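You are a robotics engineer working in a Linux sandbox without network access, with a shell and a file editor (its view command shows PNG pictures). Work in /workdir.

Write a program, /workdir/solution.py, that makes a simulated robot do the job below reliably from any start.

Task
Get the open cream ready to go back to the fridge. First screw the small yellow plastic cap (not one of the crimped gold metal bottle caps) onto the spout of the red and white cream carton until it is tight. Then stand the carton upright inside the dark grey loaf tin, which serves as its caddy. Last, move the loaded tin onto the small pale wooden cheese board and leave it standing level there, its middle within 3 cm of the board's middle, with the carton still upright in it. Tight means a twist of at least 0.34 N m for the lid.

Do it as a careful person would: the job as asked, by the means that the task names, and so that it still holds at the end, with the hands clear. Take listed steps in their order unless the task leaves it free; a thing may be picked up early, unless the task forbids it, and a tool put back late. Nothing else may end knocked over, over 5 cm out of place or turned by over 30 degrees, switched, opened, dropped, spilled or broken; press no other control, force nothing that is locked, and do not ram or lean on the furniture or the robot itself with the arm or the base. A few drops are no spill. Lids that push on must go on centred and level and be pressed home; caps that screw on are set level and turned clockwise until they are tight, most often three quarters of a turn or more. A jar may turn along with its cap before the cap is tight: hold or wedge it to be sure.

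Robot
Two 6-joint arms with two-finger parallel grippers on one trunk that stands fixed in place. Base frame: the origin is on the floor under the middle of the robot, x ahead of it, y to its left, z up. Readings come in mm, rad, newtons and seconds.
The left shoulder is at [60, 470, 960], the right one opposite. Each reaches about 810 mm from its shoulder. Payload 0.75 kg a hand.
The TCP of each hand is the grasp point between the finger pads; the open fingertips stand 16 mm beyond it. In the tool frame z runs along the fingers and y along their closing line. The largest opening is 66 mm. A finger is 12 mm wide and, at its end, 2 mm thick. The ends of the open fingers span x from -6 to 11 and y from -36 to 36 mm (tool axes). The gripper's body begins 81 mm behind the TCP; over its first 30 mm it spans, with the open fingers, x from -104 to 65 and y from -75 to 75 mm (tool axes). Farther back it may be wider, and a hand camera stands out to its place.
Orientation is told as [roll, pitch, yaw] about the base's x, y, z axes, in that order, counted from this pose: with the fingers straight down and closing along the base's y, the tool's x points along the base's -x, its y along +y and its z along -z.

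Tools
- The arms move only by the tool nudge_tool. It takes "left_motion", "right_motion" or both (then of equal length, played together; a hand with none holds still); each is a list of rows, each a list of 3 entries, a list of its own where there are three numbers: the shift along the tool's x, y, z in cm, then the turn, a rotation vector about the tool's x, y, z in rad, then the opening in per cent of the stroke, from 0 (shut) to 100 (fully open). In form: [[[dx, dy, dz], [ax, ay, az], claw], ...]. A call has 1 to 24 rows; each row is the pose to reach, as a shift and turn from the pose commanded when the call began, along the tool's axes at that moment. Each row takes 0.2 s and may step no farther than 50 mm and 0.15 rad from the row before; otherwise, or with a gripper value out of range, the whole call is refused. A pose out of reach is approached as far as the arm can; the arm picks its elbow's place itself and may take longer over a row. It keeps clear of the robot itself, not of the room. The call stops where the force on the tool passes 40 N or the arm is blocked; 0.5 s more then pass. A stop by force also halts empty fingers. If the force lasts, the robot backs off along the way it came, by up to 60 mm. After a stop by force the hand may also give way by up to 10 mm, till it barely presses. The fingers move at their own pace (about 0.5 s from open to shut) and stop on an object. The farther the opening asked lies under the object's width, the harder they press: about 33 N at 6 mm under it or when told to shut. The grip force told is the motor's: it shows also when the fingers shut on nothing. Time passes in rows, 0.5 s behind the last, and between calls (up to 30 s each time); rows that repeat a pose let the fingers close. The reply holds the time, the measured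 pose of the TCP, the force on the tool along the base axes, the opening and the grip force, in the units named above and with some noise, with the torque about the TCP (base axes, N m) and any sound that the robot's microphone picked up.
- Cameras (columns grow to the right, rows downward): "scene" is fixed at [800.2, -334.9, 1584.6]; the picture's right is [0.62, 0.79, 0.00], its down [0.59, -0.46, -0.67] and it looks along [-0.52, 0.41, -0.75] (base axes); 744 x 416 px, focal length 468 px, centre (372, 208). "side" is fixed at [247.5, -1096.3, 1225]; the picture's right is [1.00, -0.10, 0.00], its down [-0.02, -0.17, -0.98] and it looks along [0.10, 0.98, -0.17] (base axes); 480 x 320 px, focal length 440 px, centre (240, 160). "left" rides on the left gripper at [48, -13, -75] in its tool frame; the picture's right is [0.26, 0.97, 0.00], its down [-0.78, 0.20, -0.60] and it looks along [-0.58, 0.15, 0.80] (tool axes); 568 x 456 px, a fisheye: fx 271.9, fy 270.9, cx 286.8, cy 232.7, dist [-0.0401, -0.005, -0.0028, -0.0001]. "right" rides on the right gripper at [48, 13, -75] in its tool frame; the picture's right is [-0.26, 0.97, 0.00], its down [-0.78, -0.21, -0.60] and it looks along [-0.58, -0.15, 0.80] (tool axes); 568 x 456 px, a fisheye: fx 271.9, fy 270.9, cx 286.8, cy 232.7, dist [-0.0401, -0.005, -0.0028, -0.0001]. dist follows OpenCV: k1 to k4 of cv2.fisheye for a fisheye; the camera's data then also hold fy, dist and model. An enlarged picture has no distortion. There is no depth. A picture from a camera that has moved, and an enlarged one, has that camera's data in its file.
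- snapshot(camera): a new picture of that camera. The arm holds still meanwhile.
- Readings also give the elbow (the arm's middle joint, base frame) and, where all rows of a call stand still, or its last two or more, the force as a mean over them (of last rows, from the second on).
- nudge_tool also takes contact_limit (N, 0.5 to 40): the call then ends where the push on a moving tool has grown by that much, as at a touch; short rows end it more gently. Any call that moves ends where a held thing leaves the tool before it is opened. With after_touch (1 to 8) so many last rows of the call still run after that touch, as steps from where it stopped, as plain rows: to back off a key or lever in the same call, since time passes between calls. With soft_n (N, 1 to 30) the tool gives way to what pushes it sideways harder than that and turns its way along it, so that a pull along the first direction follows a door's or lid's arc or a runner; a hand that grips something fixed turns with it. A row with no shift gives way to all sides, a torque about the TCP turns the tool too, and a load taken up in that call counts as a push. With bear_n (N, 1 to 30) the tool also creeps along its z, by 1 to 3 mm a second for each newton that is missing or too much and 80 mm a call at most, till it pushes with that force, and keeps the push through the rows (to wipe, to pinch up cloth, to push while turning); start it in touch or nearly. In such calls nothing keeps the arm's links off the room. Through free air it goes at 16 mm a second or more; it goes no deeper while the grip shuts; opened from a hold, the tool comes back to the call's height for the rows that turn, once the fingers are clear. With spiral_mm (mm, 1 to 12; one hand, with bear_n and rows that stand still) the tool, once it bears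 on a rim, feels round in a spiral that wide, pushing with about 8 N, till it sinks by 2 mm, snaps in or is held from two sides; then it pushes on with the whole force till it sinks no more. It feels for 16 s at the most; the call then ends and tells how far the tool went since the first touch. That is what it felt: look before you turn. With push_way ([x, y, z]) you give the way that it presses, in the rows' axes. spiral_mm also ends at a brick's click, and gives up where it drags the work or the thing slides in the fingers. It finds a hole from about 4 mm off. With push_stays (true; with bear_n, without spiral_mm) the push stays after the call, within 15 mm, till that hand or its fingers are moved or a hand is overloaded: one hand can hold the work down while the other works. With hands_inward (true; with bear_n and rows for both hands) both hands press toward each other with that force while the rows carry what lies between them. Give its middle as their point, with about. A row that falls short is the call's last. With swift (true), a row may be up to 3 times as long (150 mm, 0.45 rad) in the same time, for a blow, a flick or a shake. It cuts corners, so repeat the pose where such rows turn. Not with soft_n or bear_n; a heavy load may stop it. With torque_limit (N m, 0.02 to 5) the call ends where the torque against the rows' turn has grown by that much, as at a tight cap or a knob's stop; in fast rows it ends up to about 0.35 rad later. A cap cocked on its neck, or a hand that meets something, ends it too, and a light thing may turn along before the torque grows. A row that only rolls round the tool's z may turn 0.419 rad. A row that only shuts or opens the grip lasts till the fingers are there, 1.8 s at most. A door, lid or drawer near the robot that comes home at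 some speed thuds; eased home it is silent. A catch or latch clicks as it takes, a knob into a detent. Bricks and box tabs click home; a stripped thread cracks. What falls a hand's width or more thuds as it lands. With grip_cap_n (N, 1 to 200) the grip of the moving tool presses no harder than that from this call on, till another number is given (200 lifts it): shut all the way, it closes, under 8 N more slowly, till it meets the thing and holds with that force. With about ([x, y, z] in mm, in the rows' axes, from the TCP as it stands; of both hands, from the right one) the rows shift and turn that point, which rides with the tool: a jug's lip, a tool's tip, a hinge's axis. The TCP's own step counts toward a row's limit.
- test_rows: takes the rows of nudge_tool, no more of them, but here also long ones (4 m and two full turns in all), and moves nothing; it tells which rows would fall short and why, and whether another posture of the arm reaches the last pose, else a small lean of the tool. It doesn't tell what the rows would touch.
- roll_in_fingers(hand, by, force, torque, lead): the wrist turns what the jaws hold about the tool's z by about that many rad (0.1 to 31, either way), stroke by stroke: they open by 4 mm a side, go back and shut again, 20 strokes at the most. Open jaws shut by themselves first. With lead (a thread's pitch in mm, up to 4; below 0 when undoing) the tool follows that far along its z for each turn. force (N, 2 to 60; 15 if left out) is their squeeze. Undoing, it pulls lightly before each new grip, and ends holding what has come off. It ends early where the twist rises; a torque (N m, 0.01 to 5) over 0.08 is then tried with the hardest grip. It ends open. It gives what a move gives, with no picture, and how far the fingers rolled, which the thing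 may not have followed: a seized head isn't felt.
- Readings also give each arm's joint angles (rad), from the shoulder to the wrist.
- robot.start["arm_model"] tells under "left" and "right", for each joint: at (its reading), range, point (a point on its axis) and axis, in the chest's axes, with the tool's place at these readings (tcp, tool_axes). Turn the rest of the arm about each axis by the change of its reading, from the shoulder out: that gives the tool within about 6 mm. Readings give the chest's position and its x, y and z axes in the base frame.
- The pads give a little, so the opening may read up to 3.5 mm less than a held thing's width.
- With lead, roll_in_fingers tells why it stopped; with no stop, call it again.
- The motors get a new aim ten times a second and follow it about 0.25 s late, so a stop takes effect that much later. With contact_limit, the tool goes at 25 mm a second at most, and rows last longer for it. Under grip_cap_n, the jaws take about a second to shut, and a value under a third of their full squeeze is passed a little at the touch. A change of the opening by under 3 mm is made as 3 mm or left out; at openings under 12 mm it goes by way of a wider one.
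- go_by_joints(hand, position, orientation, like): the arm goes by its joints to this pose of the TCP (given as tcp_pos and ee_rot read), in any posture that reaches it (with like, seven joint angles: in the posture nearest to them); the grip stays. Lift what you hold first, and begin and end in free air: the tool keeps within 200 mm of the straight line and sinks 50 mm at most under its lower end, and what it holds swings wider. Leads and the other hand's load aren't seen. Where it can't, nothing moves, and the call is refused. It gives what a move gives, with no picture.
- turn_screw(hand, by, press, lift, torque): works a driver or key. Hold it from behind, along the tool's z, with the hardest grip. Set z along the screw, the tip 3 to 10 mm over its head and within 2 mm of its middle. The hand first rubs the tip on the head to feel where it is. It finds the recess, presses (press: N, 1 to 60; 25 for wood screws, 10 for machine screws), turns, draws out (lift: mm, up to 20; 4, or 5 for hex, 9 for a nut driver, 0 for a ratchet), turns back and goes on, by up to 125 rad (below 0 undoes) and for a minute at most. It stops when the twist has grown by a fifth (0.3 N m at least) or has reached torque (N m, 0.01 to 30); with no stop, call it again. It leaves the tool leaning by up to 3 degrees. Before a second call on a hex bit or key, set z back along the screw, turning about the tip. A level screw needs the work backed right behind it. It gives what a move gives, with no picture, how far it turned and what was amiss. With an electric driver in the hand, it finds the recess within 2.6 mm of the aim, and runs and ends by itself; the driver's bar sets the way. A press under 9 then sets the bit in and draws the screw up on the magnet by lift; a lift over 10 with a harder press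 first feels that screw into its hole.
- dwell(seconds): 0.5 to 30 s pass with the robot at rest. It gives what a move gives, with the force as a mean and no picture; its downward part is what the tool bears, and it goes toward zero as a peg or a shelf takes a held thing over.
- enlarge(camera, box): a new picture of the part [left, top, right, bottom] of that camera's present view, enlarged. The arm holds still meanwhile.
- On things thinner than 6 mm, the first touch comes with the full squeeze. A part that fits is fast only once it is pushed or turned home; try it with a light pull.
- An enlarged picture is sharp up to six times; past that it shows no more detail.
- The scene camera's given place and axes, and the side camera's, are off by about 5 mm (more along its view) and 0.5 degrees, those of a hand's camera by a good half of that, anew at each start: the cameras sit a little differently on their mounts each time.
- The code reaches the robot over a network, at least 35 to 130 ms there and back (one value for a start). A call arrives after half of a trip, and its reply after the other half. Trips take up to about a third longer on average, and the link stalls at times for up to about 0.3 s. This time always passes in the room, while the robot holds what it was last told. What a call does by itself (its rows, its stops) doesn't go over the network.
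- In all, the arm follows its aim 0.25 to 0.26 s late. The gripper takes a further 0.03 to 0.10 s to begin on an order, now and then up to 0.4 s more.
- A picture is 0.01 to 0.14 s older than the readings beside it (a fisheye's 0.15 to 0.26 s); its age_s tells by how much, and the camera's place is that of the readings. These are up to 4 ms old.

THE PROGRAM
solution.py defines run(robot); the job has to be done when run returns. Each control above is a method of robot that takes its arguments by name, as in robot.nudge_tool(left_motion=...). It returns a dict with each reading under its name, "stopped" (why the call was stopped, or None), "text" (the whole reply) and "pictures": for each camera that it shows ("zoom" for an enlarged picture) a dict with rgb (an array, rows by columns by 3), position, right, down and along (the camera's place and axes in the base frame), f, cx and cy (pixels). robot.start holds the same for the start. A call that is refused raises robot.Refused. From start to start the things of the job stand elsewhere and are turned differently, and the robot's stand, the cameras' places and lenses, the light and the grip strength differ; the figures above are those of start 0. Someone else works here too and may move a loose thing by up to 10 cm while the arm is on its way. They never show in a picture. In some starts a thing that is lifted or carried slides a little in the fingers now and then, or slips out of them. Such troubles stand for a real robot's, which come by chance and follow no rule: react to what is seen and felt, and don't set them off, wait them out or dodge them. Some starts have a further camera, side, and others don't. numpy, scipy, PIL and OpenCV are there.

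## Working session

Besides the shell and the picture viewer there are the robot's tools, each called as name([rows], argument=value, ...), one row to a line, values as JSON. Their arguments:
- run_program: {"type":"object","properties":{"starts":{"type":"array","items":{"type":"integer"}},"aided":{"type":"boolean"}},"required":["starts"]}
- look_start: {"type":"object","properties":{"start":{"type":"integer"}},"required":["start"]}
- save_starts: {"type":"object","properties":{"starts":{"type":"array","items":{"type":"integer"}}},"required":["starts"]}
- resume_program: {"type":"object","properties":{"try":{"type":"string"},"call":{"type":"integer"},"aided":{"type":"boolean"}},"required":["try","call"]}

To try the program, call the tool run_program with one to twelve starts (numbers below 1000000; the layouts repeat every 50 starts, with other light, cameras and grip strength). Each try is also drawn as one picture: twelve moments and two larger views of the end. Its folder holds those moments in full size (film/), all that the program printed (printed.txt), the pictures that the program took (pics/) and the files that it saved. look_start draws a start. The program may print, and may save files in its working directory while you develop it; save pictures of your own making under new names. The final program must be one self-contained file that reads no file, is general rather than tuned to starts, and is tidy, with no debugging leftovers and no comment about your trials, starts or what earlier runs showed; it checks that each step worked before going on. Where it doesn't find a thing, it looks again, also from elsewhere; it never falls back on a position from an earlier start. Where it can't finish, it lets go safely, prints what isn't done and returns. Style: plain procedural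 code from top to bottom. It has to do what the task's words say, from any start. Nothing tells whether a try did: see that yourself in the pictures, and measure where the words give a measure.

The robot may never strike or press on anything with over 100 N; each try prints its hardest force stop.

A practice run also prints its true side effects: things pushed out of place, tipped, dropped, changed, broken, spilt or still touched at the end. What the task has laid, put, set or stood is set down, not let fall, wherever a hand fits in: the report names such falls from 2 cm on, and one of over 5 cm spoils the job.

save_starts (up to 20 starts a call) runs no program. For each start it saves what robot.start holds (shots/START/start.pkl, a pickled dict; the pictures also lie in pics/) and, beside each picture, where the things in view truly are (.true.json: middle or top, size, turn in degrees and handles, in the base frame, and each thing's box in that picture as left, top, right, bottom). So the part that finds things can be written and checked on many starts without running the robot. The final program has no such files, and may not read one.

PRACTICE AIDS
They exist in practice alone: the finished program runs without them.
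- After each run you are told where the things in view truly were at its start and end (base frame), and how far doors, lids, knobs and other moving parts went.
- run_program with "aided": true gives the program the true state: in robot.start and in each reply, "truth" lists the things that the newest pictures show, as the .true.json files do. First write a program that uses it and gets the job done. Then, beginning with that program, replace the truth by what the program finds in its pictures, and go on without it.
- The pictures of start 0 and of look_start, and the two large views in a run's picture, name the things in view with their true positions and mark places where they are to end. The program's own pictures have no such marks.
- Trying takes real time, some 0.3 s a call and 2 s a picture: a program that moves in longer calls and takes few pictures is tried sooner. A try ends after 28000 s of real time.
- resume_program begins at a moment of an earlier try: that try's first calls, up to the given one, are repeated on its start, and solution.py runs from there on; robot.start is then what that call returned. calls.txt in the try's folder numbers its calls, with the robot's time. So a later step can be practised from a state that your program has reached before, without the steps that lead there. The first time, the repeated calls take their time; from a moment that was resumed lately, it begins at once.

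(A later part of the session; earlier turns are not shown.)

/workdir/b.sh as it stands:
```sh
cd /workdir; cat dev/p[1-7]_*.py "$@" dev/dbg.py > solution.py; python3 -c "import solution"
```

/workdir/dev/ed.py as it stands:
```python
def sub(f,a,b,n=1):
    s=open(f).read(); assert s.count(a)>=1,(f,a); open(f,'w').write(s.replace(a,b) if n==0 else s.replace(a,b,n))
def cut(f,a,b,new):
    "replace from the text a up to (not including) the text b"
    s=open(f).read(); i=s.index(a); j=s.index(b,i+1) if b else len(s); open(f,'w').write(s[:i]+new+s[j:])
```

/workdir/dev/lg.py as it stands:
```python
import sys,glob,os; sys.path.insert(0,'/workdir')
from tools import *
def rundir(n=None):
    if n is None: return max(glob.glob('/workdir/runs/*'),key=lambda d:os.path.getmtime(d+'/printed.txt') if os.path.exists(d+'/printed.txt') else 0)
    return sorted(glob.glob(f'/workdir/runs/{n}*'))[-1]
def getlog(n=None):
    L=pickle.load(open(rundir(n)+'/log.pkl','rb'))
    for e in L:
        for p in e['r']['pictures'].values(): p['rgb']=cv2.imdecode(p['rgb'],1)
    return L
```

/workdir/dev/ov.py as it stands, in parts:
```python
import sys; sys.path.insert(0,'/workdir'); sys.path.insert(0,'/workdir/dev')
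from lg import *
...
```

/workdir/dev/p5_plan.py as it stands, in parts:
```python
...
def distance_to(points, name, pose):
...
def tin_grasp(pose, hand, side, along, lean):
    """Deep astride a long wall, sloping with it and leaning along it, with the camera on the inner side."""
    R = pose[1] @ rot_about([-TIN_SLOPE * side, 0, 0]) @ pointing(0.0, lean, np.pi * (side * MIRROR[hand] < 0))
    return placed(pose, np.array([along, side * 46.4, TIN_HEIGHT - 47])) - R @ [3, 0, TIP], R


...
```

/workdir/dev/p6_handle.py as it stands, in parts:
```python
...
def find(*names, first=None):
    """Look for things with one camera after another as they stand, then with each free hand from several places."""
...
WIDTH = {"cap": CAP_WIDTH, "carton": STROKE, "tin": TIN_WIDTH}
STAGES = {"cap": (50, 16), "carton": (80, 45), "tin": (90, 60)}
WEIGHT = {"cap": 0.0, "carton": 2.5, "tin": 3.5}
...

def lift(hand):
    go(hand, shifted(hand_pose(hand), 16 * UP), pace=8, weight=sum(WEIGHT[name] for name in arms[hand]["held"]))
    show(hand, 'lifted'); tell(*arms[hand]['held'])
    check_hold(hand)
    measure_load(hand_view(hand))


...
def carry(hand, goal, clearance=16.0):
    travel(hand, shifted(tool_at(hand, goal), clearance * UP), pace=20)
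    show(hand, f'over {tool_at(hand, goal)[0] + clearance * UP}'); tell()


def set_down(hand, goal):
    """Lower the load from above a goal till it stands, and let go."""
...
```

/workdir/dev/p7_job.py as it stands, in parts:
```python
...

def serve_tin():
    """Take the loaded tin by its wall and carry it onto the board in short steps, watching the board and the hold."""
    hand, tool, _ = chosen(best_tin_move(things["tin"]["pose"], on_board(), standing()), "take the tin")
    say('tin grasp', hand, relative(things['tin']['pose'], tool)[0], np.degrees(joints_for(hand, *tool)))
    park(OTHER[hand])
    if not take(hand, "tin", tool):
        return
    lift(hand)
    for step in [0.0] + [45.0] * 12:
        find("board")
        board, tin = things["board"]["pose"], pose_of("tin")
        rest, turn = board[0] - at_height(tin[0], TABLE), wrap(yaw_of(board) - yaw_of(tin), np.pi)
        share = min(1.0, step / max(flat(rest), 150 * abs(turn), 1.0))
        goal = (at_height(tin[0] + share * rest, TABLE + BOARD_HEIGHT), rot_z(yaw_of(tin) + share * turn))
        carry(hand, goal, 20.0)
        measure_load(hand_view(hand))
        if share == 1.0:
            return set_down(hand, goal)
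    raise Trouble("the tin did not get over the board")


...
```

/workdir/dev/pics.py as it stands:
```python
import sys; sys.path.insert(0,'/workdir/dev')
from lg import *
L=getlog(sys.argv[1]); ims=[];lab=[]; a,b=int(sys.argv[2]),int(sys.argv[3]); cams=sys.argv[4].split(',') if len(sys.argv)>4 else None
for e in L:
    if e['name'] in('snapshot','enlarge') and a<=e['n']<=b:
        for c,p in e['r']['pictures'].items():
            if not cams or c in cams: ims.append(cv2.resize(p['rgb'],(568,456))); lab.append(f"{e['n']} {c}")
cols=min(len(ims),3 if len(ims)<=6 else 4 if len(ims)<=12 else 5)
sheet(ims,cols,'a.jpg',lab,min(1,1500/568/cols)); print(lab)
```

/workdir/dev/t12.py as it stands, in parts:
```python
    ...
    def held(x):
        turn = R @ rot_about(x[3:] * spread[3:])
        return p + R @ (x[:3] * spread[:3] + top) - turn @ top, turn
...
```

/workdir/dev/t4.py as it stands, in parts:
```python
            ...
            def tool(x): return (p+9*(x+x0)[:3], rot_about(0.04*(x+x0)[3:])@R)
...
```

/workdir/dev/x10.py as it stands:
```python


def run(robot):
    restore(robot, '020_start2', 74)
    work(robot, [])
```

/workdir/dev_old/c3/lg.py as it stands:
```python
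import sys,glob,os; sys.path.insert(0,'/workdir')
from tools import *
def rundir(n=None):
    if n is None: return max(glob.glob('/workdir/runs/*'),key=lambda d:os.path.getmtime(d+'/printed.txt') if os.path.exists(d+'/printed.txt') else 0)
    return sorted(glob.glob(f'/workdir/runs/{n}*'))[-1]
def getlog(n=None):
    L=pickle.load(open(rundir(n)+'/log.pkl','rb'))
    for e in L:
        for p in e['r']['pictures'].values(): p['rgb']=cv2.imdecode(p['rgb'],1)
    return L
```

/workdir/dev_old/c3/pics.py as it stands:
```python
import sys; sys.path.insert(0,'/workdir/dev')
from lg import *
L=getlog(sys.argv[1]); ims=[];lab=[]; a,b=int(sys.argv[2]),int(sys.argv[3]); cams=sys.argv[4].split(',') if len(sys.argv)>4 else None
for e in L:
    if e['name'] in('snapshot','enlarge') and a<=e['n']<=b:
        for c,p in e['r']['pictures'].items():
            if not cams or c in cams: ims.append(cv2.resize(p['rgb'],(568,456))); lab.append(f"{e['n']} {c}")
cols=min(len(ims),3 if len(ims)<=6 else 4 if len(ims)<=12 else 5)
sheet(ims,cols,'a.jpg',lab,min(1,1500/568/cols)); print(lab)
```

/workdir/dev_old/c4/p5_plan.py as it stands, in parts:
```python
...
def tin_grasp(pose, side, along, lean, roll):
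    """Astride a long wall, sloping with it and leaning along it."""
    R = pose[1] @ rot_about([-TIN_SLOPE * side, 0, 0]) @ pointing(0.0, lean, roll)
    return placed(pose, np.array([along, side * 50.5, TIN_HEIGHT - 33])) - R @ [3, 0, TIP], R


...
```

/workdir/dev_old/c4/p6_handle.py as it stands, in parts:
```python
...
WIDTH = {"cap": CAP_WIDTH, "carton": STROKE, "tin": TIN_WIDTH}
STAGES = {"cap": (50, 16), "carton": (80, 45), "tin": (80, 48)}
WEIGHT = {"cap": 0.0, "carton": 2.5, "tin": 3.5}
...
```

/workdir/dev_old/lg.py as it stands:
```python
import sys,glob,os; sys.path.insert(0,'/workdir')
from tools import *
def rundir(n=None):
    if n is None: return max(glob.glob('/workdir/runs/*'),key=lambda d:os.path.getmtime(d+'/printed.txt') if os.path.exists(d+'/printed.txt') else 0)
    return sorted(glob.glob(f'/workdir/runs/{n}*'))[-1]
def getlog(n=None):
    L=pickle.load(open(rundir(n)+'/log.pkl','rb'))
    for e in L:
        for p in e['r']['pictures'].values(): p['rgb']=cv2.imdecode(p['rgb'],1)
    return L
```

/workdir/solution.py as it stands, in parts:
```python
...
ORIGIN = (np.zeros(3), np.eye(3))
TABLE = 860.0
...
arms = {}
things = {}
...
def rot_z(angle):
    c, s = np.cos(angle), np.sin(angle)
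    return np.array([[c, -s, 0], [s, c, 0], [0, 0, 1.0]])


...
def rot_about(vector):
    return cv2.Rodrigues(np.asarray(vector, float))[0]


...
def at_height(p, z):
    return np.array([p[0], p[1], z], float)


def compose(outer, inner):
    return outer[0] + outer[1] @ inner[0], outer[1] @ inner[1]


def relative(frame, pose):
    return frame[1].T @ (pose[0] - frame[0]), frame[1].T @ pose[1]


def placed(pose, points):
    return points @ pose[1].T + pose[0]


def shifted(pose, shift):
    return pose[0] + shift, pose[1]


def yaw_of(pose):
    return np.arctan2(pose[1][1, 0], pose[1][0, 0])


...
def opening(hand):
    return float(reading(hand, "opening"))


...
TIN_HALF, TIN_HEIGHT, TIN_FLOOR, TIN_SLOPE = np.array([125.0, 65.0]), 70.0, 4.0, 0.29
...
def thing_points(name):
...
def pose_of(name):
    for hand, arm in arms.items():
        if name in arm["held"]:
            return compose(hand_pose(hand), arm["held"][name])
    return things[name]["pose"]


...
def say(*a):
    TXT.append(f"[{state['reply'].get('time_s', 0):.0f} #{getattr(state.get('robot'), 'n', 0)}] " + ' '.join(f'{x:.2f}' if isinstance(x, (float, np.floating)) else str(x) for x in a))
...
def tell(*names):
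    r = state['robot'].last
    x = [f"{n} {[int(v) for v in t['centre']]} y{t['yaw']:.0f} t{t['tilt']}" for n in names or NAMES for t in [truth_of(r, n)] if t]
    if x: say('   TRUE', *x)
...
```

```bash
cd /workdir; cat runs/021_start2/trace.txt | cut -c1-250 | head -60; python3 dev/pics.py 021_start2 78 108 right
```

```text
[121 #74] tin grasp right [ 2.4 50.5 36.8] [ 50.6   2.6 124.1  -4.1  27.2 139.8]
[134 #78]   seen right tin [ 374.  -172.2] 90 q0.61 e[1.  1.8] carton [ 371.3 -113.3] 1 q0.47 e[3.3 2.7]
[137 #80]   seen right tin [ 374. -172.] 90 q0.64 e[1. 2.] carton [ 371.2 -113.5] 0 q0.39 e[3.2 2.5]
[140 #81] close on tin miss [ 1.8 -1.2  0.1]
[141 #82] gripped r p [ 323.4 -170.5  896.6] F [ 5.2  4.8 -0.5] M [-0.16, 0.62, 0.01] o 3.50 g 28.40 q5 140.79 
[141 #82]    TRUE tin [375, -173, 897] y91 t3
[143 #83] lifted r p [ 324.5 -168.3  911.8] F [ 0.2  1.5 -8.9] M [-0.52, 0.53, -0.01] o 3.50 g 28.60 q5 140.77 
[143 #83]    TRUE tin [376, -171, 912] y91 t3 carton [370, -114, 948] y90 t3
[143 #84]   load tin 0.29 moved [0. 0. 0.] [0. 0. 0.] tilt [ 0.3 -0.2]
[143 #85]   seen scene board [525.3 -51.5] 90 q0.74 e[0.3 1.5]
[145 #86] over [ 324.4 -168.1  941.4] r p [ 326.6 -164.6  946.1] F [ 0.4  1.8 -4.7] M [0.04, -0.05, 0.09] o 8.90 g 28.30 q5 140.03 
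[145 #86]    TRUE cap [395, -117, 1001] y-32 t8 carton [386, -117, 937] y89 t8 tin [380, -174, 902] y90 t8 board [525, -53, 872] y90 t0
[145 #87]   load tin 0.27 moved [0. 0. 0.] [0. 0. 0.] tilt [-0.8 -0.8]
[145 #88]   seen scene board [525.3 -51.4] 90 q0.73 e[0.3 1.6]
[147 #89] over [ 362.9 -136.6  941.4] r p [ 362.3 -137.   946.2] F [-1.3 -1.3 -0.4] M [-0.24, 0.29, -0.02] o 8.10 g 28.20 q5 138.14 
[147 #89]    TRUE cap [433, -91, 1001] y-33 t9 carton [423, -90, 937] y87 t9 tin [414, -147, 902] y89 t9 board [530, -51, 872] y89 t0
[147 #90]   load tin 0.15 moved [0. 0. 0.] [0. 0. 0.] tilt [-0.3 -0.3]
[147 #91]   seen scene board [527.2 -51.1] 89 q0.67 e[-2.8 -0.1]
[149 #92] over [ 398.4 -109.5  941.4] r p [ 397.6 -109.3  945.3] F [-2.3  1.4  1.3] M [-0.38, 0.35, -0.06] o 7.60 g 28.10 q5 136.61 
[149 #92]    TRUE cap [472, -63, 1001] y-34 t10 carton [461, -63, 937] y86 t10 tin [449, -120, 903] y89 t10 board [564, -40, 872] y89 t0
[149 #93]   load tin 0.23 moved [0. 0. 0.] [0. 0. 0.] tilt [-0.2 -0.6]
[151 #95] over [433.8 -81.9 941.4] r p [434.8 -81.3 944. ] F [-7.  -7.5 -0.9] M [0.15, -0.01, 0.03] o 7.60 g 27.70 q5 135.89 
[151 #95]    TRUE cap [508, -35, 1000] y-34 t9 carton [498, -34, 937] y87 t9 tin [486, -92, 902] y89 t9 board [601, -26, 872] y89 t0
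[151 #96]   load tin 0.29 moved [0. 0. 0.] [0. 0. 0.] tilt [-0.4 -0.2]
[153 #98] over [471.1 -54.1 941.4] r p [470.2 -52.9 942.9] F [-6.7 -4.7 -0.3] M [-0.25, 0.12, -0.1] o 7.60 g 27.40 q5 135.05 
[153 #98]    TRUE cap [543, -7, 1000] y-35 t9 carton [533, -6, 936] y86 t9 tin [521, -64, 902] y89 t9 board [637, -14, 872] y89 t0
[153 #99]   load tin 0.24 moved [0. 0. 0.] [0. 0. 0.] tilt [-0.2 -0.2]
[155 #101] over [476.8 -49.7 941.4] r p [476.7 -48.  942.3] F [-5.2 -3.7 -1.6] M [0.17, 0.02, 0.02] o 7.60 g 27.60 q5 134.91 
[155 #101]    TRUE cap [550, -2, 1000] y-35 t9 carton [540, -1, 936] y86 t9 tin [528, -59, 902] y89 t9 board [643, -13, 872] y89 t0
[155 #102]   load tin 0.22 moved [0. 0. 0.] [0. 0. 0.] tilt [-0.1 -0.1]
[156 #103] low r p [476.7 -48.9 935.2] F [-1.   3.1  7.5] M [-0.22, 0.16, 0.01] o 7.60 g 28.30 q5 134.67 
[156 #103]    TRUE tin [531, -59, 899] y90 t5 carton [540, -2, 934] y87 t5
[159 #104] down [476.8 -49.7 921.4] goal [527.2 -51.1 885. ] r p [476.6 -48.9 922.5] F [3.4 6.5 9.8] M [0.14, 0.06, 0.07] o 7.00 g 28.10 q5 134.48 
[159 #104]    TRUE tin [533, -59, 895] y90 t0 carton [539, -1, 930] y87 t0
[161 #105] let go r p [476.6 -49.  922.8] F [-6.  -6.1 -2.4] M [0.29, -0.23, 0.02] o 34.00 g 0.10 q5 134.59 
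[161 #105]    TRUE tin [533, -59, 895] y90 t0 carton [539, -1, 930] y87 t0
[170 #110]   seen scene tin [537.5 -43. ] 90 q0.48 e[ 4.5 16. ]
[188 #122]   seen scene tin [537.6 -42.8] 90 q0.47 e[ 4.6 16.2]
[203 #132]   seen scene tin [537.7 -42.8] 90 q0.47 e[ 4.7 16.2]
[203 #132] TROUBLE the carton was not found
[203 #132]    TRUE cap [539, -1, 995] y-33 t0 carton [539, -1, 930] y87 t0 tin [533, -59, 895] y90 t0 board [649, -13, 872] y90 t0
[203 #133]   seen scene tin [537.7 -42.7] 90 q0.47 e[ 4.7 16.3]
[221 #145]   seen scene tin [537.7 -42.6] 90 q0.47 e[ 4.7 16.4]
[238 #155]   seen scene tin [537.8 -42.6] 90 q0.47 e[ 4.8 16.4]
[238 #155] TROUBLE the carton was not found
[238 #155]    TRUE cap [539, -1, 995] y-33 t0 carton [539, -1, 930] y87 t0 tin [533, -59, 895] y90 t0 board [649, -13, 872] y90 t0
[238 #156]   seen scene tin [537.8 -42.6] 90 q0.47 e[ 4.8 16.4]
[256 #168]   seen scene tin [537.8 -42.6] 90 q0.48 e[ 4.8 16.4]
[272 #178]   seen scene tin [537.8 -42.6] 90 q0.47 e[ 4.8 16.4]
[272 #178] TROUBLE the carton was not found
[272 #178]    TRUE cap [539, -1, 995] y-33 t0 carton [539, -1, 930] y87 t0 tin [533, -59, 895] y90 t0 board [649, -13, 872] y90 t0
[272 #179]   seen scene tin [537.8 -42.6] 90 q0.47 e[ 4.8 16.4]
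[290 #191]   seen scene tin [537.8 -42.6] 90 q0.48 e[ 4.8 16.4]
[307 #201]   seen scene tin [537.8 -42.6] 90 q0.47 e[ 4.8 16.4]
[307 #201] TROUBLE the carton was not found
[307 #201]    TRUE cap [539, -1, 995] y-33 t0 carton [539, -1, 930] y87 t0 tin [533, -59, 895] y90 t0 board [649, -13, 872] y90 t0
[307 #202]   seen scene tin [537.8 -42.6] 90 q0.47 e[ 4.8 16.4]
[326 #214]   seen scene tin [537.8 -42.6] 90 q0.47 e[ 4.8 16.4]
[343 #224]   seen scene tin [537.8 -42.6] 90 q0.47 e[ 4.8 16.4]
[343 #224] TROUBLE the carton was not found
['78 right', '80 right', '84 right', '87 right', '90 right', '93 right', '96 right', '99 right', '102 right']
```

View /workdir/v/a.jpg

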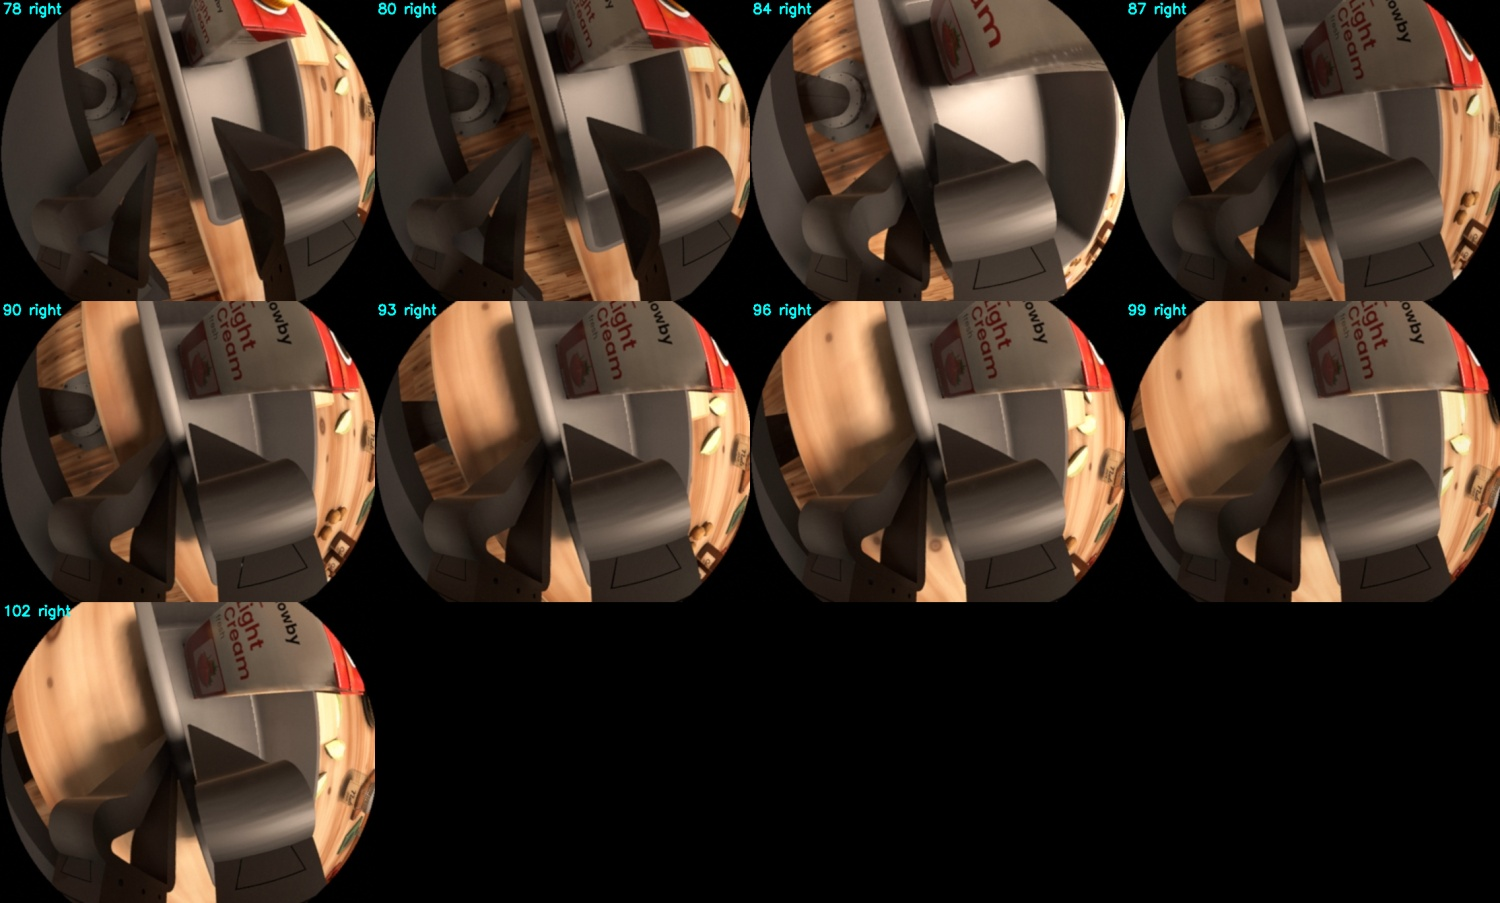

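```bash
cd /workdir; cat > /tmp/e3.py <<'E'
import sys; sys.path.insert(0,'/workdir/dev')
from ed import *
f='dev/p5_plan.py'
sub(f,'"""Deep astride a long wall','"""Astride a long wall')
sub(f,'side * 46.4, TIN_HEIGHT - 47','side * 50.5, TIN_HEIGHT - 33')
f='dev/p6_handle.py'
sub(f,'"tin": (90, 60)}','"tin": (80, 48)}')
f='dev/p7_job.py'
sub(f,'''def serve_tin():''','''def hang_from_rim(hand, held):
    """The tin has slid till its thick rim caught between the fingers: it hangs lower there, with its far side dipped."""
    p, R = held["tin"]
    dip = rot_about(0.24 * R[:, 0] * np.sign(relative(held["tin"], ORIGIN)[0][1]))
    arms[hand]["held"] = {name: compose((np.zeros(3), dip), shifted(pose, -19 * R[:, 2])) for name, pose in held.items()}


def serve_tin():''')
sub(f,'''    lift(hand)
    for step in [0.0] + [45.0] * 12:
        find("board")
        board, tin = things["board"]["pose"], pose_of("tin")
''','''    gripped = arms[hand]["held"]
    lift(hand)
    for step in [0.0] + [35.0] * 15:
        if gripped and opening(hand) > 6.2:
            hang_from_rim(hand, gripped)
            gripped, step = None, 0.0
            say('hangs from rim', pose_of('tin')[0]); tell('tin')
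        find("board")
        board, tin = things["board"]["pose"], pose_of("tin")
        below = (at_height(tin[0], TABLE), rot_z(yaw_of(tin)))
        if not gripped and distance_to(placed(below, thing_points("tin")), "board", board) > 5:
            set_down(hand, below)
            return find("tin", "carton", first=hand)
''')
sub(f,'''        if share == 1.0:
            return set_down(hand, goal)''','''        if share == 1.0 and not (gripped and opening(hand) > 6.2):
            return set_down(hand, goal)''')
sub(f,'carry(hand, goal, 20.0)','carry(hand, goal, 22.0)')
E
python3 /tmp/e3.py; sh b.sh dev/x10.py; python3 - <<'E'
import sys; sys.path.insert(0,'/workdir')
from solution import *
tin=(np.array([373.,-174,860]),rot_z(np.pi/2)); tool=tin_grasp(tin,'right',1,0,0.3)
arms['right']={}; hang_from_rim('right',{'tin':relative(tool,tin)})
t=compose(tool,arms['right']['held']['tin']); print(placed(t,np.array([0,0,35.]))-tool[0], t[1][:,2]*57.3, placed(tin,np.array([0,0,35.]))-tool[0])
E
```

```text
[ 44.8   7.6 -46.8] [13.6 -0.  55.7] [ 54.6   7.6 -15.8]
```

resume_program(try="020_start2", call=74, aided=true)

```text
start 2: the program ran to its end; ended at 170 s after 39 calls; force stops 0; side effects: none; picture: runs/022_start2/film.png
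truly, at the start (base frame, mm): light cream carton middle [411.0, 125.0, 926.0], turned 130.0 degrees; loaf tin top [373.0, -174.0, 864.0], turned 90.0 degrees; loaf tin middle [373.0, -174.0, 895.0], turned 90.0 degrees; cheese board middle [525.0, -53.0, 872.0], turned 90.0 degrees; lid middle [420.0, 207.0, 865.0], turned 90.0 degrees; butter dish middle [650.0, 67.0, 872.0], turned 90.0 degrees
truly, at the end (base frame, mm): light cream carton middle [517.0, 5.0, 955.0], turned 90.0 degrees; loaf tin top [523.0, -52.0, 889.0], turned 91.0 degrees; loaf tin middle [523.0, -52.0, 920.0], turned 91.0 degrees; cheese board middle [525.0, -53.0, 872.0], turned 90.0 degrees; lid middle [517.0, 5.0, 1020.0], turned -30.0 degrees; walnut middle [635.0, -445.0, 875.0], turned 90.0 degrees; walnut middle [650.0, -402.0, 875.0], turned 140.0 degrees
done
```

```bash
cd /workdir; cat runs/022_start2/trace.txt | cut -c1-230 | head -75; sh b.sh
```

```text
[121 #74] tin grasp right [ 2.4 54.6 50.8] [ 51.2   0.5 123.5  -4.4  29.9 140.5]
[135 #78]   seen right tin [ 374.1 -172. ] 90 q0.58 e[1.1 2. ] carton [ 371.1 -113.2] 0 q0.46 e[3.1 2.8]
[137 #80]   seen right tin [ 373.9 -171.9] 90 q0.63 e[0.9 2.1] carton [ 371.2 -113.7] 0 q0.41 e[3.2 2.3]
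[140 #81] close on tin miss [ 1.2 -1.9  0.1]
[141 #82] gripped r p [ 320.9 -170.5  910.7] F [ 2.6  3.6 -0.3] M [0.22, 0.25, 0.13] o 4.10 g 27.70 q5 141.36 
[141 #82]    TRUE tin [375, -174, 896] y91 t1
[143 #83] lifted r p [ 321.5 -169.5  924.4] F [  1.9  -0.1 -10.1] M [-0.19, 0.45, -0.01] o 4.10 g 27.60 q5 140.84 
[143 #83]    TRUE tin [376, -172, 910] y91 t1 carton [369, -115, 945] y90 t1
[143 #84]   load tin 0.51 moved [ 0.5  1.3 -0.6] [-0.6 -0.2 -1.1] tilt [-0.7  0.4]
[143 #85]   seen scene board [525.3 -51.5] 90 q0.75 e[0.3 1.5]
[145 #86] over [ 322.2 -169.8  957.4] r p [ 321.9 -168.2  955.2] F [ -1.2  -0.2 -11.9] M [0.1, 0.04, 0.01] o 4.10 g 27.80 q5 139.16 
[145 #86]    TRUE cap [369, -114, 1040] y-30 t0 carton [369, -113, 975] y91 t0 tin [375, -171, 939] y91 t0 board [525, -53, 872] y90 t0
[145 #87]   load tin 0.55 moved [0.  0.1 0.3] [-0.   0.  -0.1] tilt [0. 0.]
[145 #88]   seen scene board [525.3 -51.4] 90 q0.72 e[0.3 1.6]
[147 #89] over [ 349.4 -146.3  957.7] r p [ 349.6 -147.1  958.7] F [-2.  -2.3 -7.7] M [-0.3, 0.52, 0.0] o 4.10 g 27.80 q5 138.32 
[147 #89]    TRUE cap [397, -93, 1044] y-30 t0 carton [397, -92, 979] y90 t0 tin [403, -150, 943] y91 t0 board [525, -53, 872] y90 t0
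[147 #90]   load tin 0.61 moved [ 0.1 -0.3 -0.4] [0.1 0.  0.1] tilt [-0.  -0.1]
[147 #91]   seen scene board [525.4 -51.3] 90 q0.72 e[0.4 1.7]
[148 #92] over [ 377.  -125.1  957.2] r p [ 376.7 -125.5  957.6] F [-4.  -5.2 -9.7] M [-0.05, 0.28, -0.01] o 4.10 g 28.20 q5 137.02 
[148 #92]    TRUE cap [424, -71, 1043] y-30 t0 carton [424, -71, 979] y90 t0 tin [430, -128, 943] y91 t0 board [525, -53, 872] y90 t0
[148 #93]   load tin 0.64 moved [0.1 0.  0.1] [ 0.1 -0.  -0.1] tilt [ 0.1 -0.2]
[150 #95] over [ 404.  -103.4  957.2] r p [ 404.2 -103.2  957.6] F [ -6.4  -7.  -11.5] M [0.16, 0.07, -0.02] o 4.10 g 27.70 q5 136.52 
[150 #95]    TRUE cap [451, -48, 1043] y-30 t0 carton [452, -48, 978] y90 t0 tin [457, -106, 943] y91 t0 board [525, -53, 872] y90 t0
[150 #96]   load tin 0.64 moved [-0.   0.4  0.3] [-0.4  0.1 -0.1] tilt [-0.4  0.1]
[152 #98] over [431.8 -81.2 957.7] r p [431.7 -81.1 957.2] F [-6.  -8.3 -8.9] M [-0.32, 0.6, 0.03] o 4.10 g 28.10 q5 136.13 
[152 #98]    TRUE cap [480, -26, 1042] y-31 t0 carton [479, -26, 978] y90 t0 tin [484, -84, 942] y90 t0 board [525, -53, 872] y90 t0
[152 #99]   load tin 0.53 moved [-0.1  0.2  0.2] [-0.2 -0.1 -0.1] tilt [-0.1  0.1]
[154 #101] over [458.9 -59.2 958.1] r p [459.  -58.7 957.2] F [-1.1 -2.5 -5. ] M [-0.4, 0.67, 0.01] o 4.10 g 28.00 q5 135.04 
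[154 #101]    TRUE cap [507, -4, 1043] y-30 t0 carton [506, -4, 978] y90 t0 tin [512, -61, 943] y90 t0 board [525, -53, 872] y90 t0
[154 #102]   load tin 0.51 moved [ 0.1 -0.  -0.1] [0.  0.1 0. ] tilt [ 0.2 -0.3]
[155 #104] over [470.5 -49.9 957.9] r p [470.8 -51.1 955.8] F [ 1.8  0.5 -4.2] M [-0.33, 0.61, 0.01] o 4.30 g 27.90 q5 135.60 
[155 #104]    TRUE cap [520, 8, 1036] y-31 t3 carton [519, 4, 972] y89 t3 tin [523, -55, 939] y89 t3 board [525, -53, 872] y90 t0
[155 #105]   load tin 0.50 moved [-4.  -0.9  0.5] [ 0.7 -3.2  0.1] tilt [0.7 3.4]
[157 #106] low r p [471.  -48.4 938.9] F [10.2 11.4 -3.1] M [-0.42, 0.66, 0.0] o 4.30 g 27.80 q5 132.41 
[157 #106]    TRUE tin [524, -51, 922] y90 t1 carton [519, 7, 957] y90 t1
[159 #107] down [470.3 -49.9 937.3] goal [525.4 -51.3 885. ] r p [469.6 -50.3 935.6] F [ 2.3  1.5 -2.2] M [0.33, 0.03, 0.06] o 4.30 g 27.70 q5 132.24 
[159 #107]    TRUE tin [523, -52, 920] y91 t0 carton [517, 6, 956] y90 t0
[160 #108] let go r p [469.5 -50.8 935.4] F [ 2.8  0.8 -1.1] M [0.33, -0.18, -0.03] o 34.30 g 0.20 q5 132.47 
[160 #108]    TRUE tin [523, -52, 920] y91 t0 carton [517, 5, 955] y90 t0
[170 #113]   seen scene tin [523.1 -51.5] 90 q0.69 e[0.1 0.5] carton [515.4   3.3] -0 q0.49 e[-1.6 -1.7]
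[170 #113] REAL {'nudge_tool': 172, 'snapshot': 20} cpu 3.89
```

run_program(starts=[0,1,3,4,5,6,7,8,9,10,11,13], aided=true)

```text
start 0: the program ran to its end; ended at 230 s after 141 calls; force stops 0; side effects: none; picture: runs/023_start0/film.png
truly, at the start (base frame, mm): light cream carton middle [491.0, 131.0, 926.0], turned 67.0 degrees; loaf tin top [359.0, -64.0, 864.0], turned 90.0 degrees; loaf tin middle [359.0, -64.0, 895.0], turned 90.0 degrees; cheese board middle [525.0, -41.0, 872.0], turned 90.0 degrees; lid middle [420.0, 219.0, 865.0], turned 90.0 degrees; butter dish middle [650.0, 79.0, 872.0], turned 90.0 degrees
truly, at the end (base frame, mm): light cream carton middle [542.0, 16.0, 955.0], turned -2.0 degrees; loaf tin top [526.0, -40.0, 889.0], turned 89.0 degrees; loaf tin middle [526.0, -40.0, 920.0], turned 89.0 degrees; cheese board middle [525.0, -41.0, 872.0], turned 90.0 degrees; lid middle [542.0, 16.0, 1020.0], turned -97.0 degrees; walnut middle [635.0, -445.0, 875.0], turned 90.0 degrees; walnut middle [650.0, -402.0, 875.0], turned 140.0 degrees
trouble: the right hand cannot reach [332. -25. 926.]
done

start 1: the program ran to its end; ended at 237 s after 146 calls; force stops 0; side effects: none; picture: runs/023_start1/film.png
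truly, at the start (base frame, mm): light cream carton middle [492.0, 52.0, 926.0], turned -22.0 degrees; loaf tin top [350.0, -200.0, 864.0], turned 90.0 degrees; loaf tin middle [350.0, -200.0, 895.0], turned 90.0 degrees; cheese board middle [494.0, -140.0, 872.0], turned 90.0 degrees; kitchen scale tare button middle [615.0, 706.0, 879.0], slid to -0.0 (shut 0.0, open 2.0); kitchen scale middle [670.0, 620.0, 869.0], turned 180.0 degrees; lid middle [389.0, 120.0, 865.0], turned 90.0 degrees; endive leaf middle [639.0, -158.0, 865.0], turned 148.0 degrees; endive leaf middle [634.0, -280.0, 865.0], turned -166.0 degrees; butter dish middle [619.0, -20.0, 872.0], turned 90.0 degrees; endive leaf middle [669.0, -225.0, 865.0], turned 170.0 degrees
truly, at the end (base frame, mm): light cream carton middle [486.0, -81.0, 955.0], turned 2.0 degrees; loaf tin top [494.0, -138.0, 889.0], turned 92.0 degrees; loaf tin middle [494.0, -138.0, 920.0], turned 92.0 degrees; cheese board middle [494.0, -140.0, 872.0], turned 90.0 degrees; lid middle [486.0, -81.0, 1020.0], turned -58.0 degrees; endive leaf middle [634.0, -280.0, 865.0], turned -166.0 degrees; walnut middle [650.0, -452.0, 875.0], turned 140.0 degrees; walnut middle [635.0, -495.0, 875.0], turned 90.0 degrees
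truly, parts that move: kitchen scale tare button slides from 0 (shut) to 2 (open) mm: -0 at the start, -0 to -0 on the way, -0 at the end
done

start 3: the program ran to its end; ended at 272 s after 144 calls; force stops 0; side effects: cream carton is still touched; picture: runs/023_start3/film.png
truly, at the start (base frame, mm): light cream carton middle [502.0, 252.0, 926.0], turned 45.0 degrees; loaf tin top [374.0, -36.0, 864.0], turned 90.0 degrees; loaf tin middle [374.0, -36.0, 895.0], turned 90.0 degrees; cheese board middle [525.0, 7.0, 872.0], turned 90.0 degrees; lid middle [420.0, 267.0, 865.0], turned 90.0 degrees
truly, at the end (base frame, mm): light cream carton middle [361.0, 137.0, 928.0], turned 23.0 degrees; loaf tin top [362.0, -88.0, 864.0], turned 90.0 degrees; loaf tin middle [362.0, -88.0, 895.0], turned 90.0 degrees; cheese board middle [525.0, 7.0, 872.0], turned 90.0 degrees; lid middle [361.0, 138.0, 993.0], turned -5.0 degrees; butter dish middle [650.0, 127.0, 872.0], turned 90.0 degrees; endive leaf middle [670.0, -11.0, 865.0], turned 148.0 degrees; endive leaf middle [700.0, -78.0, 865.0], turned 170.0 degrees; endive leaf middle [665.0, -133.0, 865.0], turned -166.0 degrees; cream jug middle [780.0, 224.0, 910.0], turned 90.0 degrees
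trouble: the right hand has no free way to [ 373. -108. 1042.]
trouble: the right hand has no free way to [ 360. -158. 1041.]
trouble: the right hand has no free way to [ 360. -157. 1037.]
trouble: the right hand has no free way to [ 360. -158. 1041.]
trouble: the right hand has no free way to [ 360. -158. 1037.]
trouble: the right hand has no free way to [ 359. -157. 1039.]
not done: ['the carton does not stand in the tin', 'the tin does not stand on the board']

start 4: the program ran to its end; ended at 253 s after 162 calls; force stops 0; side effects: none; picture: runs/023_start4/film.png
truly, at the start (base frame, mm): light cream carton middle [538.0, 126.0, 926.0], turned 1.0 degrees; loaf tin top [355.0, -58.0, 864.0], turned 90.0 degrees; loaf tin middle [355.0, -58.0, 895.0], turned 90.0 degrees; cheese board middle [525.0, -114.0, 872.0], turned 90.0 degrees; kitchen scale tare button middle [615.0, 706.0, 879.0], slid to -0.0 (shut 0.0, open 2.0); lid middle [420.0, 146.0, 865.0], turned 90.0 degrees; kitchen scale middle [670.0, 620.0, 869.0], turned -180.0 degrees
truly, at the end (base frame, mm): light cream carton middle [516.0, -56.0, 955.0], turned 2.0 degrees; loaf tin top [525.0, -112.0, 889.0], turned 91.0 degrees; loaf tin middle [525.0, -112.0, 920.0], turned 91.0 degrees; cheese board middle [525.0, -114.0, 872.0], turned 90.0 degrees; lid middle [516.0, -56.0, 1020.0], turned -63.0 degrees; walnut middle [650.0, -452.0, 875.0], turned 140.0 degrees; walnut middle [635.0, -495.0, 875.0], turned 90.0 degrees
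truly, parts that move: kitchen scale tare button slides from 0 (shut) to 2 (open) mm: -0 at the start, -0 to -0 on the way, -0 at the end
done

start 5: the program ran to its end; ended at 178 s after 120 calls; force stops 0; side effects: none; picture: runs/023_start5/film.png
truly, at the start (base frame, mm): light cream carton middle [354.0, 127.0, 926.0], turned 84.0 degrees; loaf tin top [403.0, -257.0, 864.0], turned 90.0 degrees; loaf tin middle [403.0, -257.0, 895.0], turned 90.0 degrees; cheese board middle [554.0, -90.0, 872.0], turned 90.0 degrees; lid middle [449.0, 170.0, 865.0], turned 90.0 degrees
truly, at the end (base frame, mm): light cream carton middle [545.0, -36.0, 955.0], turned 92.0 degrees; loaf tin top [556.0, -90.0, 889.0], turned 91.0 degrees; loaf tin middle [556.0, -90.0, 920.0], turned 91.0 degrees; cheese board middle [554.0, -90.0, 872.0], turned 90.0 degrees; lid middle [545.0, -36.0, 1020.0], turned -74.0 degrees; walnut middle [635.0, -445.0, 875.0], turned 90.0 degrees; walnut middle [650.0, -402.0, 875.0], turned 140.0 degrees
done

start 6: the program ran to its end; ended at 213 s after 131 calls; force stops 0; side effects: none; picture: runs/023_start6/film.png
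truly, at the start (base frame, mm): light cream carton middle [421.0, 172.0, 926.0], turned 167.0 degrees; loaf tin top [432.0, -30.0, 864.0], turned 90.0 degrees; loaf tin middle [432.0, -30.0, 895.0], turned 90.0 degrees; cheese board middle [575.0, -26.0, 872.0], turned 90.0 degrees; lid middle [470.0, 234.0, 865.0], turned 90.0 degrees
truly, at the end (base frame, mm): light cream carton middle [567.0, 31.0, 955.0], turned 69.0 degrees; loaf tin top [574.0, -26.0, 889.0], turned 91.0 degrees; loaf tin middle [574.0, -26.0, 920.0], turned 91.0 degrees; cheese board middle [575.0, -26.0, 872.0], turned 90.0 degrees; lid middle [567.0, 31.0, 1020.0], turned 34.0 degrees
done

start 7: the program ran to its end; ended at 344 s after 232 calls; force stops 0; side effects: none; picture: runs/023_start7/film.png
truly, at the start (base frame, mm): light cream carton middle [335.0, 162.0, 926.0], turned -165.0 degrees; loaf tin top [364.0, -156.0, 864.0], turned 90.0 degrees; loaf tin middle [364.0, -156.0, 895.0], turned 90.0 degrees; cheese board middle [525.0, -108.0, 872.0], turned 90.0 degrees; lid middle [420.0, 152.0, 865.0], turned 90.0 degrees; butter dish middle [650.0, 12.0, 872.0], turned 90.0 degrees
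truly, at the end (base frame, mm): light cream carton middle [515.0, -40.0, 955.0], turned -180.0 degrees; loaf tin top [526.0, -97.0, 889.0], turned 90.0 degrees; loaf tin middle [526.0, -97.0, 920.0], turned 90.0 degrees; cheese board middle [525.0, -108.0, 872.0], turned 90.0 degrees; lid middle [515.0, -40.0, 1020.0], turned -153.0 degrees; walnut middle [650.0, -452.0, 875.0], turned 140.0 degrees; walnut middle [635.0, -495.0, 875.0], turned 90.0 degrees; endive leaf middle [665.0, -248.0, 865.0], turned -166.0 degrees
done

start 8: the program ran to its end; ended at 204 s after 124 calls; force stops 0; side effects: none; picture: runs/023_start8/film.png
truly, at the start (base frame, mm): light cream carton middle [520.0, 33.0, 926.0], turned 177.0 degrees; loaf tin top [398.0, -92.0, 864.0], turned 90.0 degrees; loaf tin middle [398.0, -92.0, 895.0], turned 90.0 degrees; cheese board middle [552.0, -140.0, 872.0], turned 90.0 degrees; kitchen scale tare button middle [615.0, 706.0, 879.0], slid to -0.0 (shut 0.0, open 2.0); lid middle [447.0, 120.0, 865.0], turned 90.0 degrees; kitchen scale middle [670.0, 620.0, 869.0], turned 180.0 degrees
truly, at the end (base frame, mm): light cream carton middle [540.0, -81.0, 955.0], turned -179.0 degrees; loaf tin top [550.0, -137.0, 889.0], turned 91.0 degrees; loaf tin middle [550.0, -137.0, 920.0], turned 91.0 degrees; cheese board middle [552.0, -140.0, 872.0], turned 90.0 degrees; lid middle [540.0, -81.0, 1020.0], turned -52.0 degrees
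truly, parts that move: kitchen scale tare button slides from 0 (shut) to 2 (open) mm: -0 at the start, -0 to -0 on the way, -0 at the end
done

start 9: the program ran to its end; ended at 468 s after 275 calls; force stops 0; side effects: cream carton is still touched; picture: runs/023_start9/film.png
truly, at the start (base frame, mm): light cream carton middle [532.0, 307.0, 926.0], turned 124.0 degrees; loaf tin top [376.0, 116.0, 864.0], turned 90.0 degrees; loaf tin middle [376.0, 116.0, 895.0], turned 90.0 degrees; cheese board middle [525.0, 38.0, 872.0], turned 90.0 degrees; lid middle [420.0, 298.0, 865.0], turned 90.0 degrees; endive leaf middle [665.0, -102.0, 865.0], turned -166.0 degrees; endive leaf middle [670.0, 20.0, 865.0], turned 148.0 degrees
truly, at the end (base frame, mm): light cream carton middle [367.0, 135.0, 929.0], turned 139.0 degrees; loaf tin top [390.0, -137.0, 864.0], turned 90.0 degrees; loaf tin middle [390.0, -137.0, 895.0], turned 90.0 degrees; cheese board middle [525.0, 38.0, 872.0], turned 90.0 degrees; lid middle [368.0, 136.0, 994.0], turned -77.0 degrees; butter dish middle [650.0, 158.0, 872.0], turned 90.0 degrees; endive leaf middle [670.0, 20.0, 865.0], turned 148.0 degrees; endive leaf middle [665.0, -102.0, 865.0], turned -166.0 degrees; endive leaf middle [700.0, -47.0, 865.0], turned 170.0 degrees
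trouble: the cap does not take the thread
trouble: the right hand has no free way to [ 389. -203. 1038.]
trouble: the right hand has no free way to [ 389. -203. 1039.]
trouble: the right hand has no free way to [ 389. -202. 1041.]
trouble: the right hand has no free way to [ 389. -204. 1041.]
trouble: the right hand has no free way to [ 389. -203. 1042.]
not done: ['the carton does not stand in the tin', 'the tin does not stand on the board']

start 10: the program ran to its end; ended at 272 s after 167 calls; force stops 0; side effects: none; picture: runs/023_start10/film.png
truly, at the start (base frame, mm): light cream carton middle [362.0, 175.0, 926.0], turned -85.0 degrees; loaf tin top [369.0, 3.0, 864.0], turned 90.0 degrees; loaf tin middle [369.0, 3.0, 895.0], turned 90.0 degrees; cheese board middle [525.0, -70.0, 872.0], turned 90.0 degrees; lid middle [420.0, 190.0, 865.0], turned 90.0 degrees; butter dish middle [650.0, 50.0, 872.0], turned 90.0 degrees
truly, at the end (base frame, mm): light cream carton middle [510.0, -12.0, 955.0], turned -88.0 degrees; loaf tin top [526.0, -67.0, 889.0], turned 92.0 degrees; loaf tin middle [526.0, -67.0, 920.0], turned 92.0 degrees; cheese board middle [525.0, -70.0, 872.0], turned 90.0 degrees; lid middle [510.0, -12.0, 1020.0], turned 79.0 degrees; walnut middle [635.0, -445.0, 875.0], turned 90.0 degrees; walnut middle [650.0, -402.0, 875.0], turned 140.0 degrees
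done

start 11: the program ran to its end; ended at 152 s after 101 calls; force stops 0; side effects: none; picture: runs/023_start11/film.png
truly, at the start (base frame, mm): light cream carton middle [336.0, 63.0, 926.0], turned 123.0 degrees; loaf tin top [356.0, -189.0, 864.0], turned 90.0 degrees; loaf tin middle [356.0, -189.0, 895.0], turned 90.0 degrees; cheese board middle [525.0, -78.0, 872.0], turned 90.0 degrees; lid middle [420.0, 182.0, 865.0], turned 90.0 degrees; butter dish middle [650.0, 42.0, 872.0], turned 90.0 degrees
truly, at the end (base frame, mm): light cream carton middle [521.0, -22.0, 955.0], turned 90.0 degrees; loaf tin top [529.0, -78.0, 889.0], turned 90.0 degrees; loaf tin middle [529.0, -78.0, 920.0], turned 90.0 degrees; cheese board middle [525.0, -78.0, 872.0], turned 90.0 degrees; lid middle [521.0, -22.0, 1020.0], turned -68.0 degrees; walnut middle [650.0, -452.0, 875.0], turned 140.0 degrees; walnut middle [635.0, -495.0, 875.0], turned 90.0 degrees
done

start 13: the program ran to its end; ended at 198 s after 123 calls; force stops 0; side effects: loaf tin is still touched; picture: runs/023_start13/film.png
truly, at the start (base frame, mm): light cream carton middle [438.0, 99.0, 926.0], turned 24.0 degrees; loaf tin top [349.0, -192.0, 864.0], turned 90.0 degrees; loaf tin middle [349.0, -192.0, 895.0], turned 90.0 degrees; cheese board middle [498.0, -90.0, 872.0], turned 90.0 degrees; kitchen scale tare button middle [615.0, 756.0, 879.0], slid to -0.0 (shut 0.0, open 2.0); kitchen scale middle [670.0, 670.0, 869.0], turned 180.0 degrees; lid middle [393.0, 170.0, 865.0], turned 90.0 degrees
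truly, at the end (base frame, mm): light cream carton middle [374.0, -134.0, 933.0], turned 0.0 degrees; loaf tin middle [353.0, -196.0, 900.0], turned 90.0 degrees; cheese board middle [498.0, -90.0, 872.0], turned 90.0 degrees; lid middle [381.0, -134.0, 998.0], turned -92.0 degrees; endive leaf middle [638.0, -230.0, 865.0], turned -166.0 degrees; endive leaf middle [643.0, -108.0, 865.0], turned 148.0 degrees; endive leaf middle [673.0, -175.0, 865.0], turned 170.0 degrees; butter dish middle [623.0, 30.0, 872.0], turned 90.0 degrees; walnut middle [650.0, -402.0, 875.0], turned 140.0 degrees; walnut middle [635.0, -445.0, 875.0], turned 90.0 degrees
truly, parts that move: kitchen scale tare button slides from 0 (shut) to 2 (open) mm: -0 at the start, -0 to -0 on the way, -0 at the end
trouble: the right hand cannot reach [ 280. -177.  940.]
trouble: the right hand cannot reach [ 295. -184.  925.]
trouble: the right hand cannot reach [ 295. -184.  925.]
trouble: the right hand cannot reach [ 295. -184.  925.]
trouble: the right hand cannot reach [ 295. -184.  925.]
trouble: the right hand cannot reach [ 295. -184.  925.]
not done: ['the tin does not stand on the board']
```

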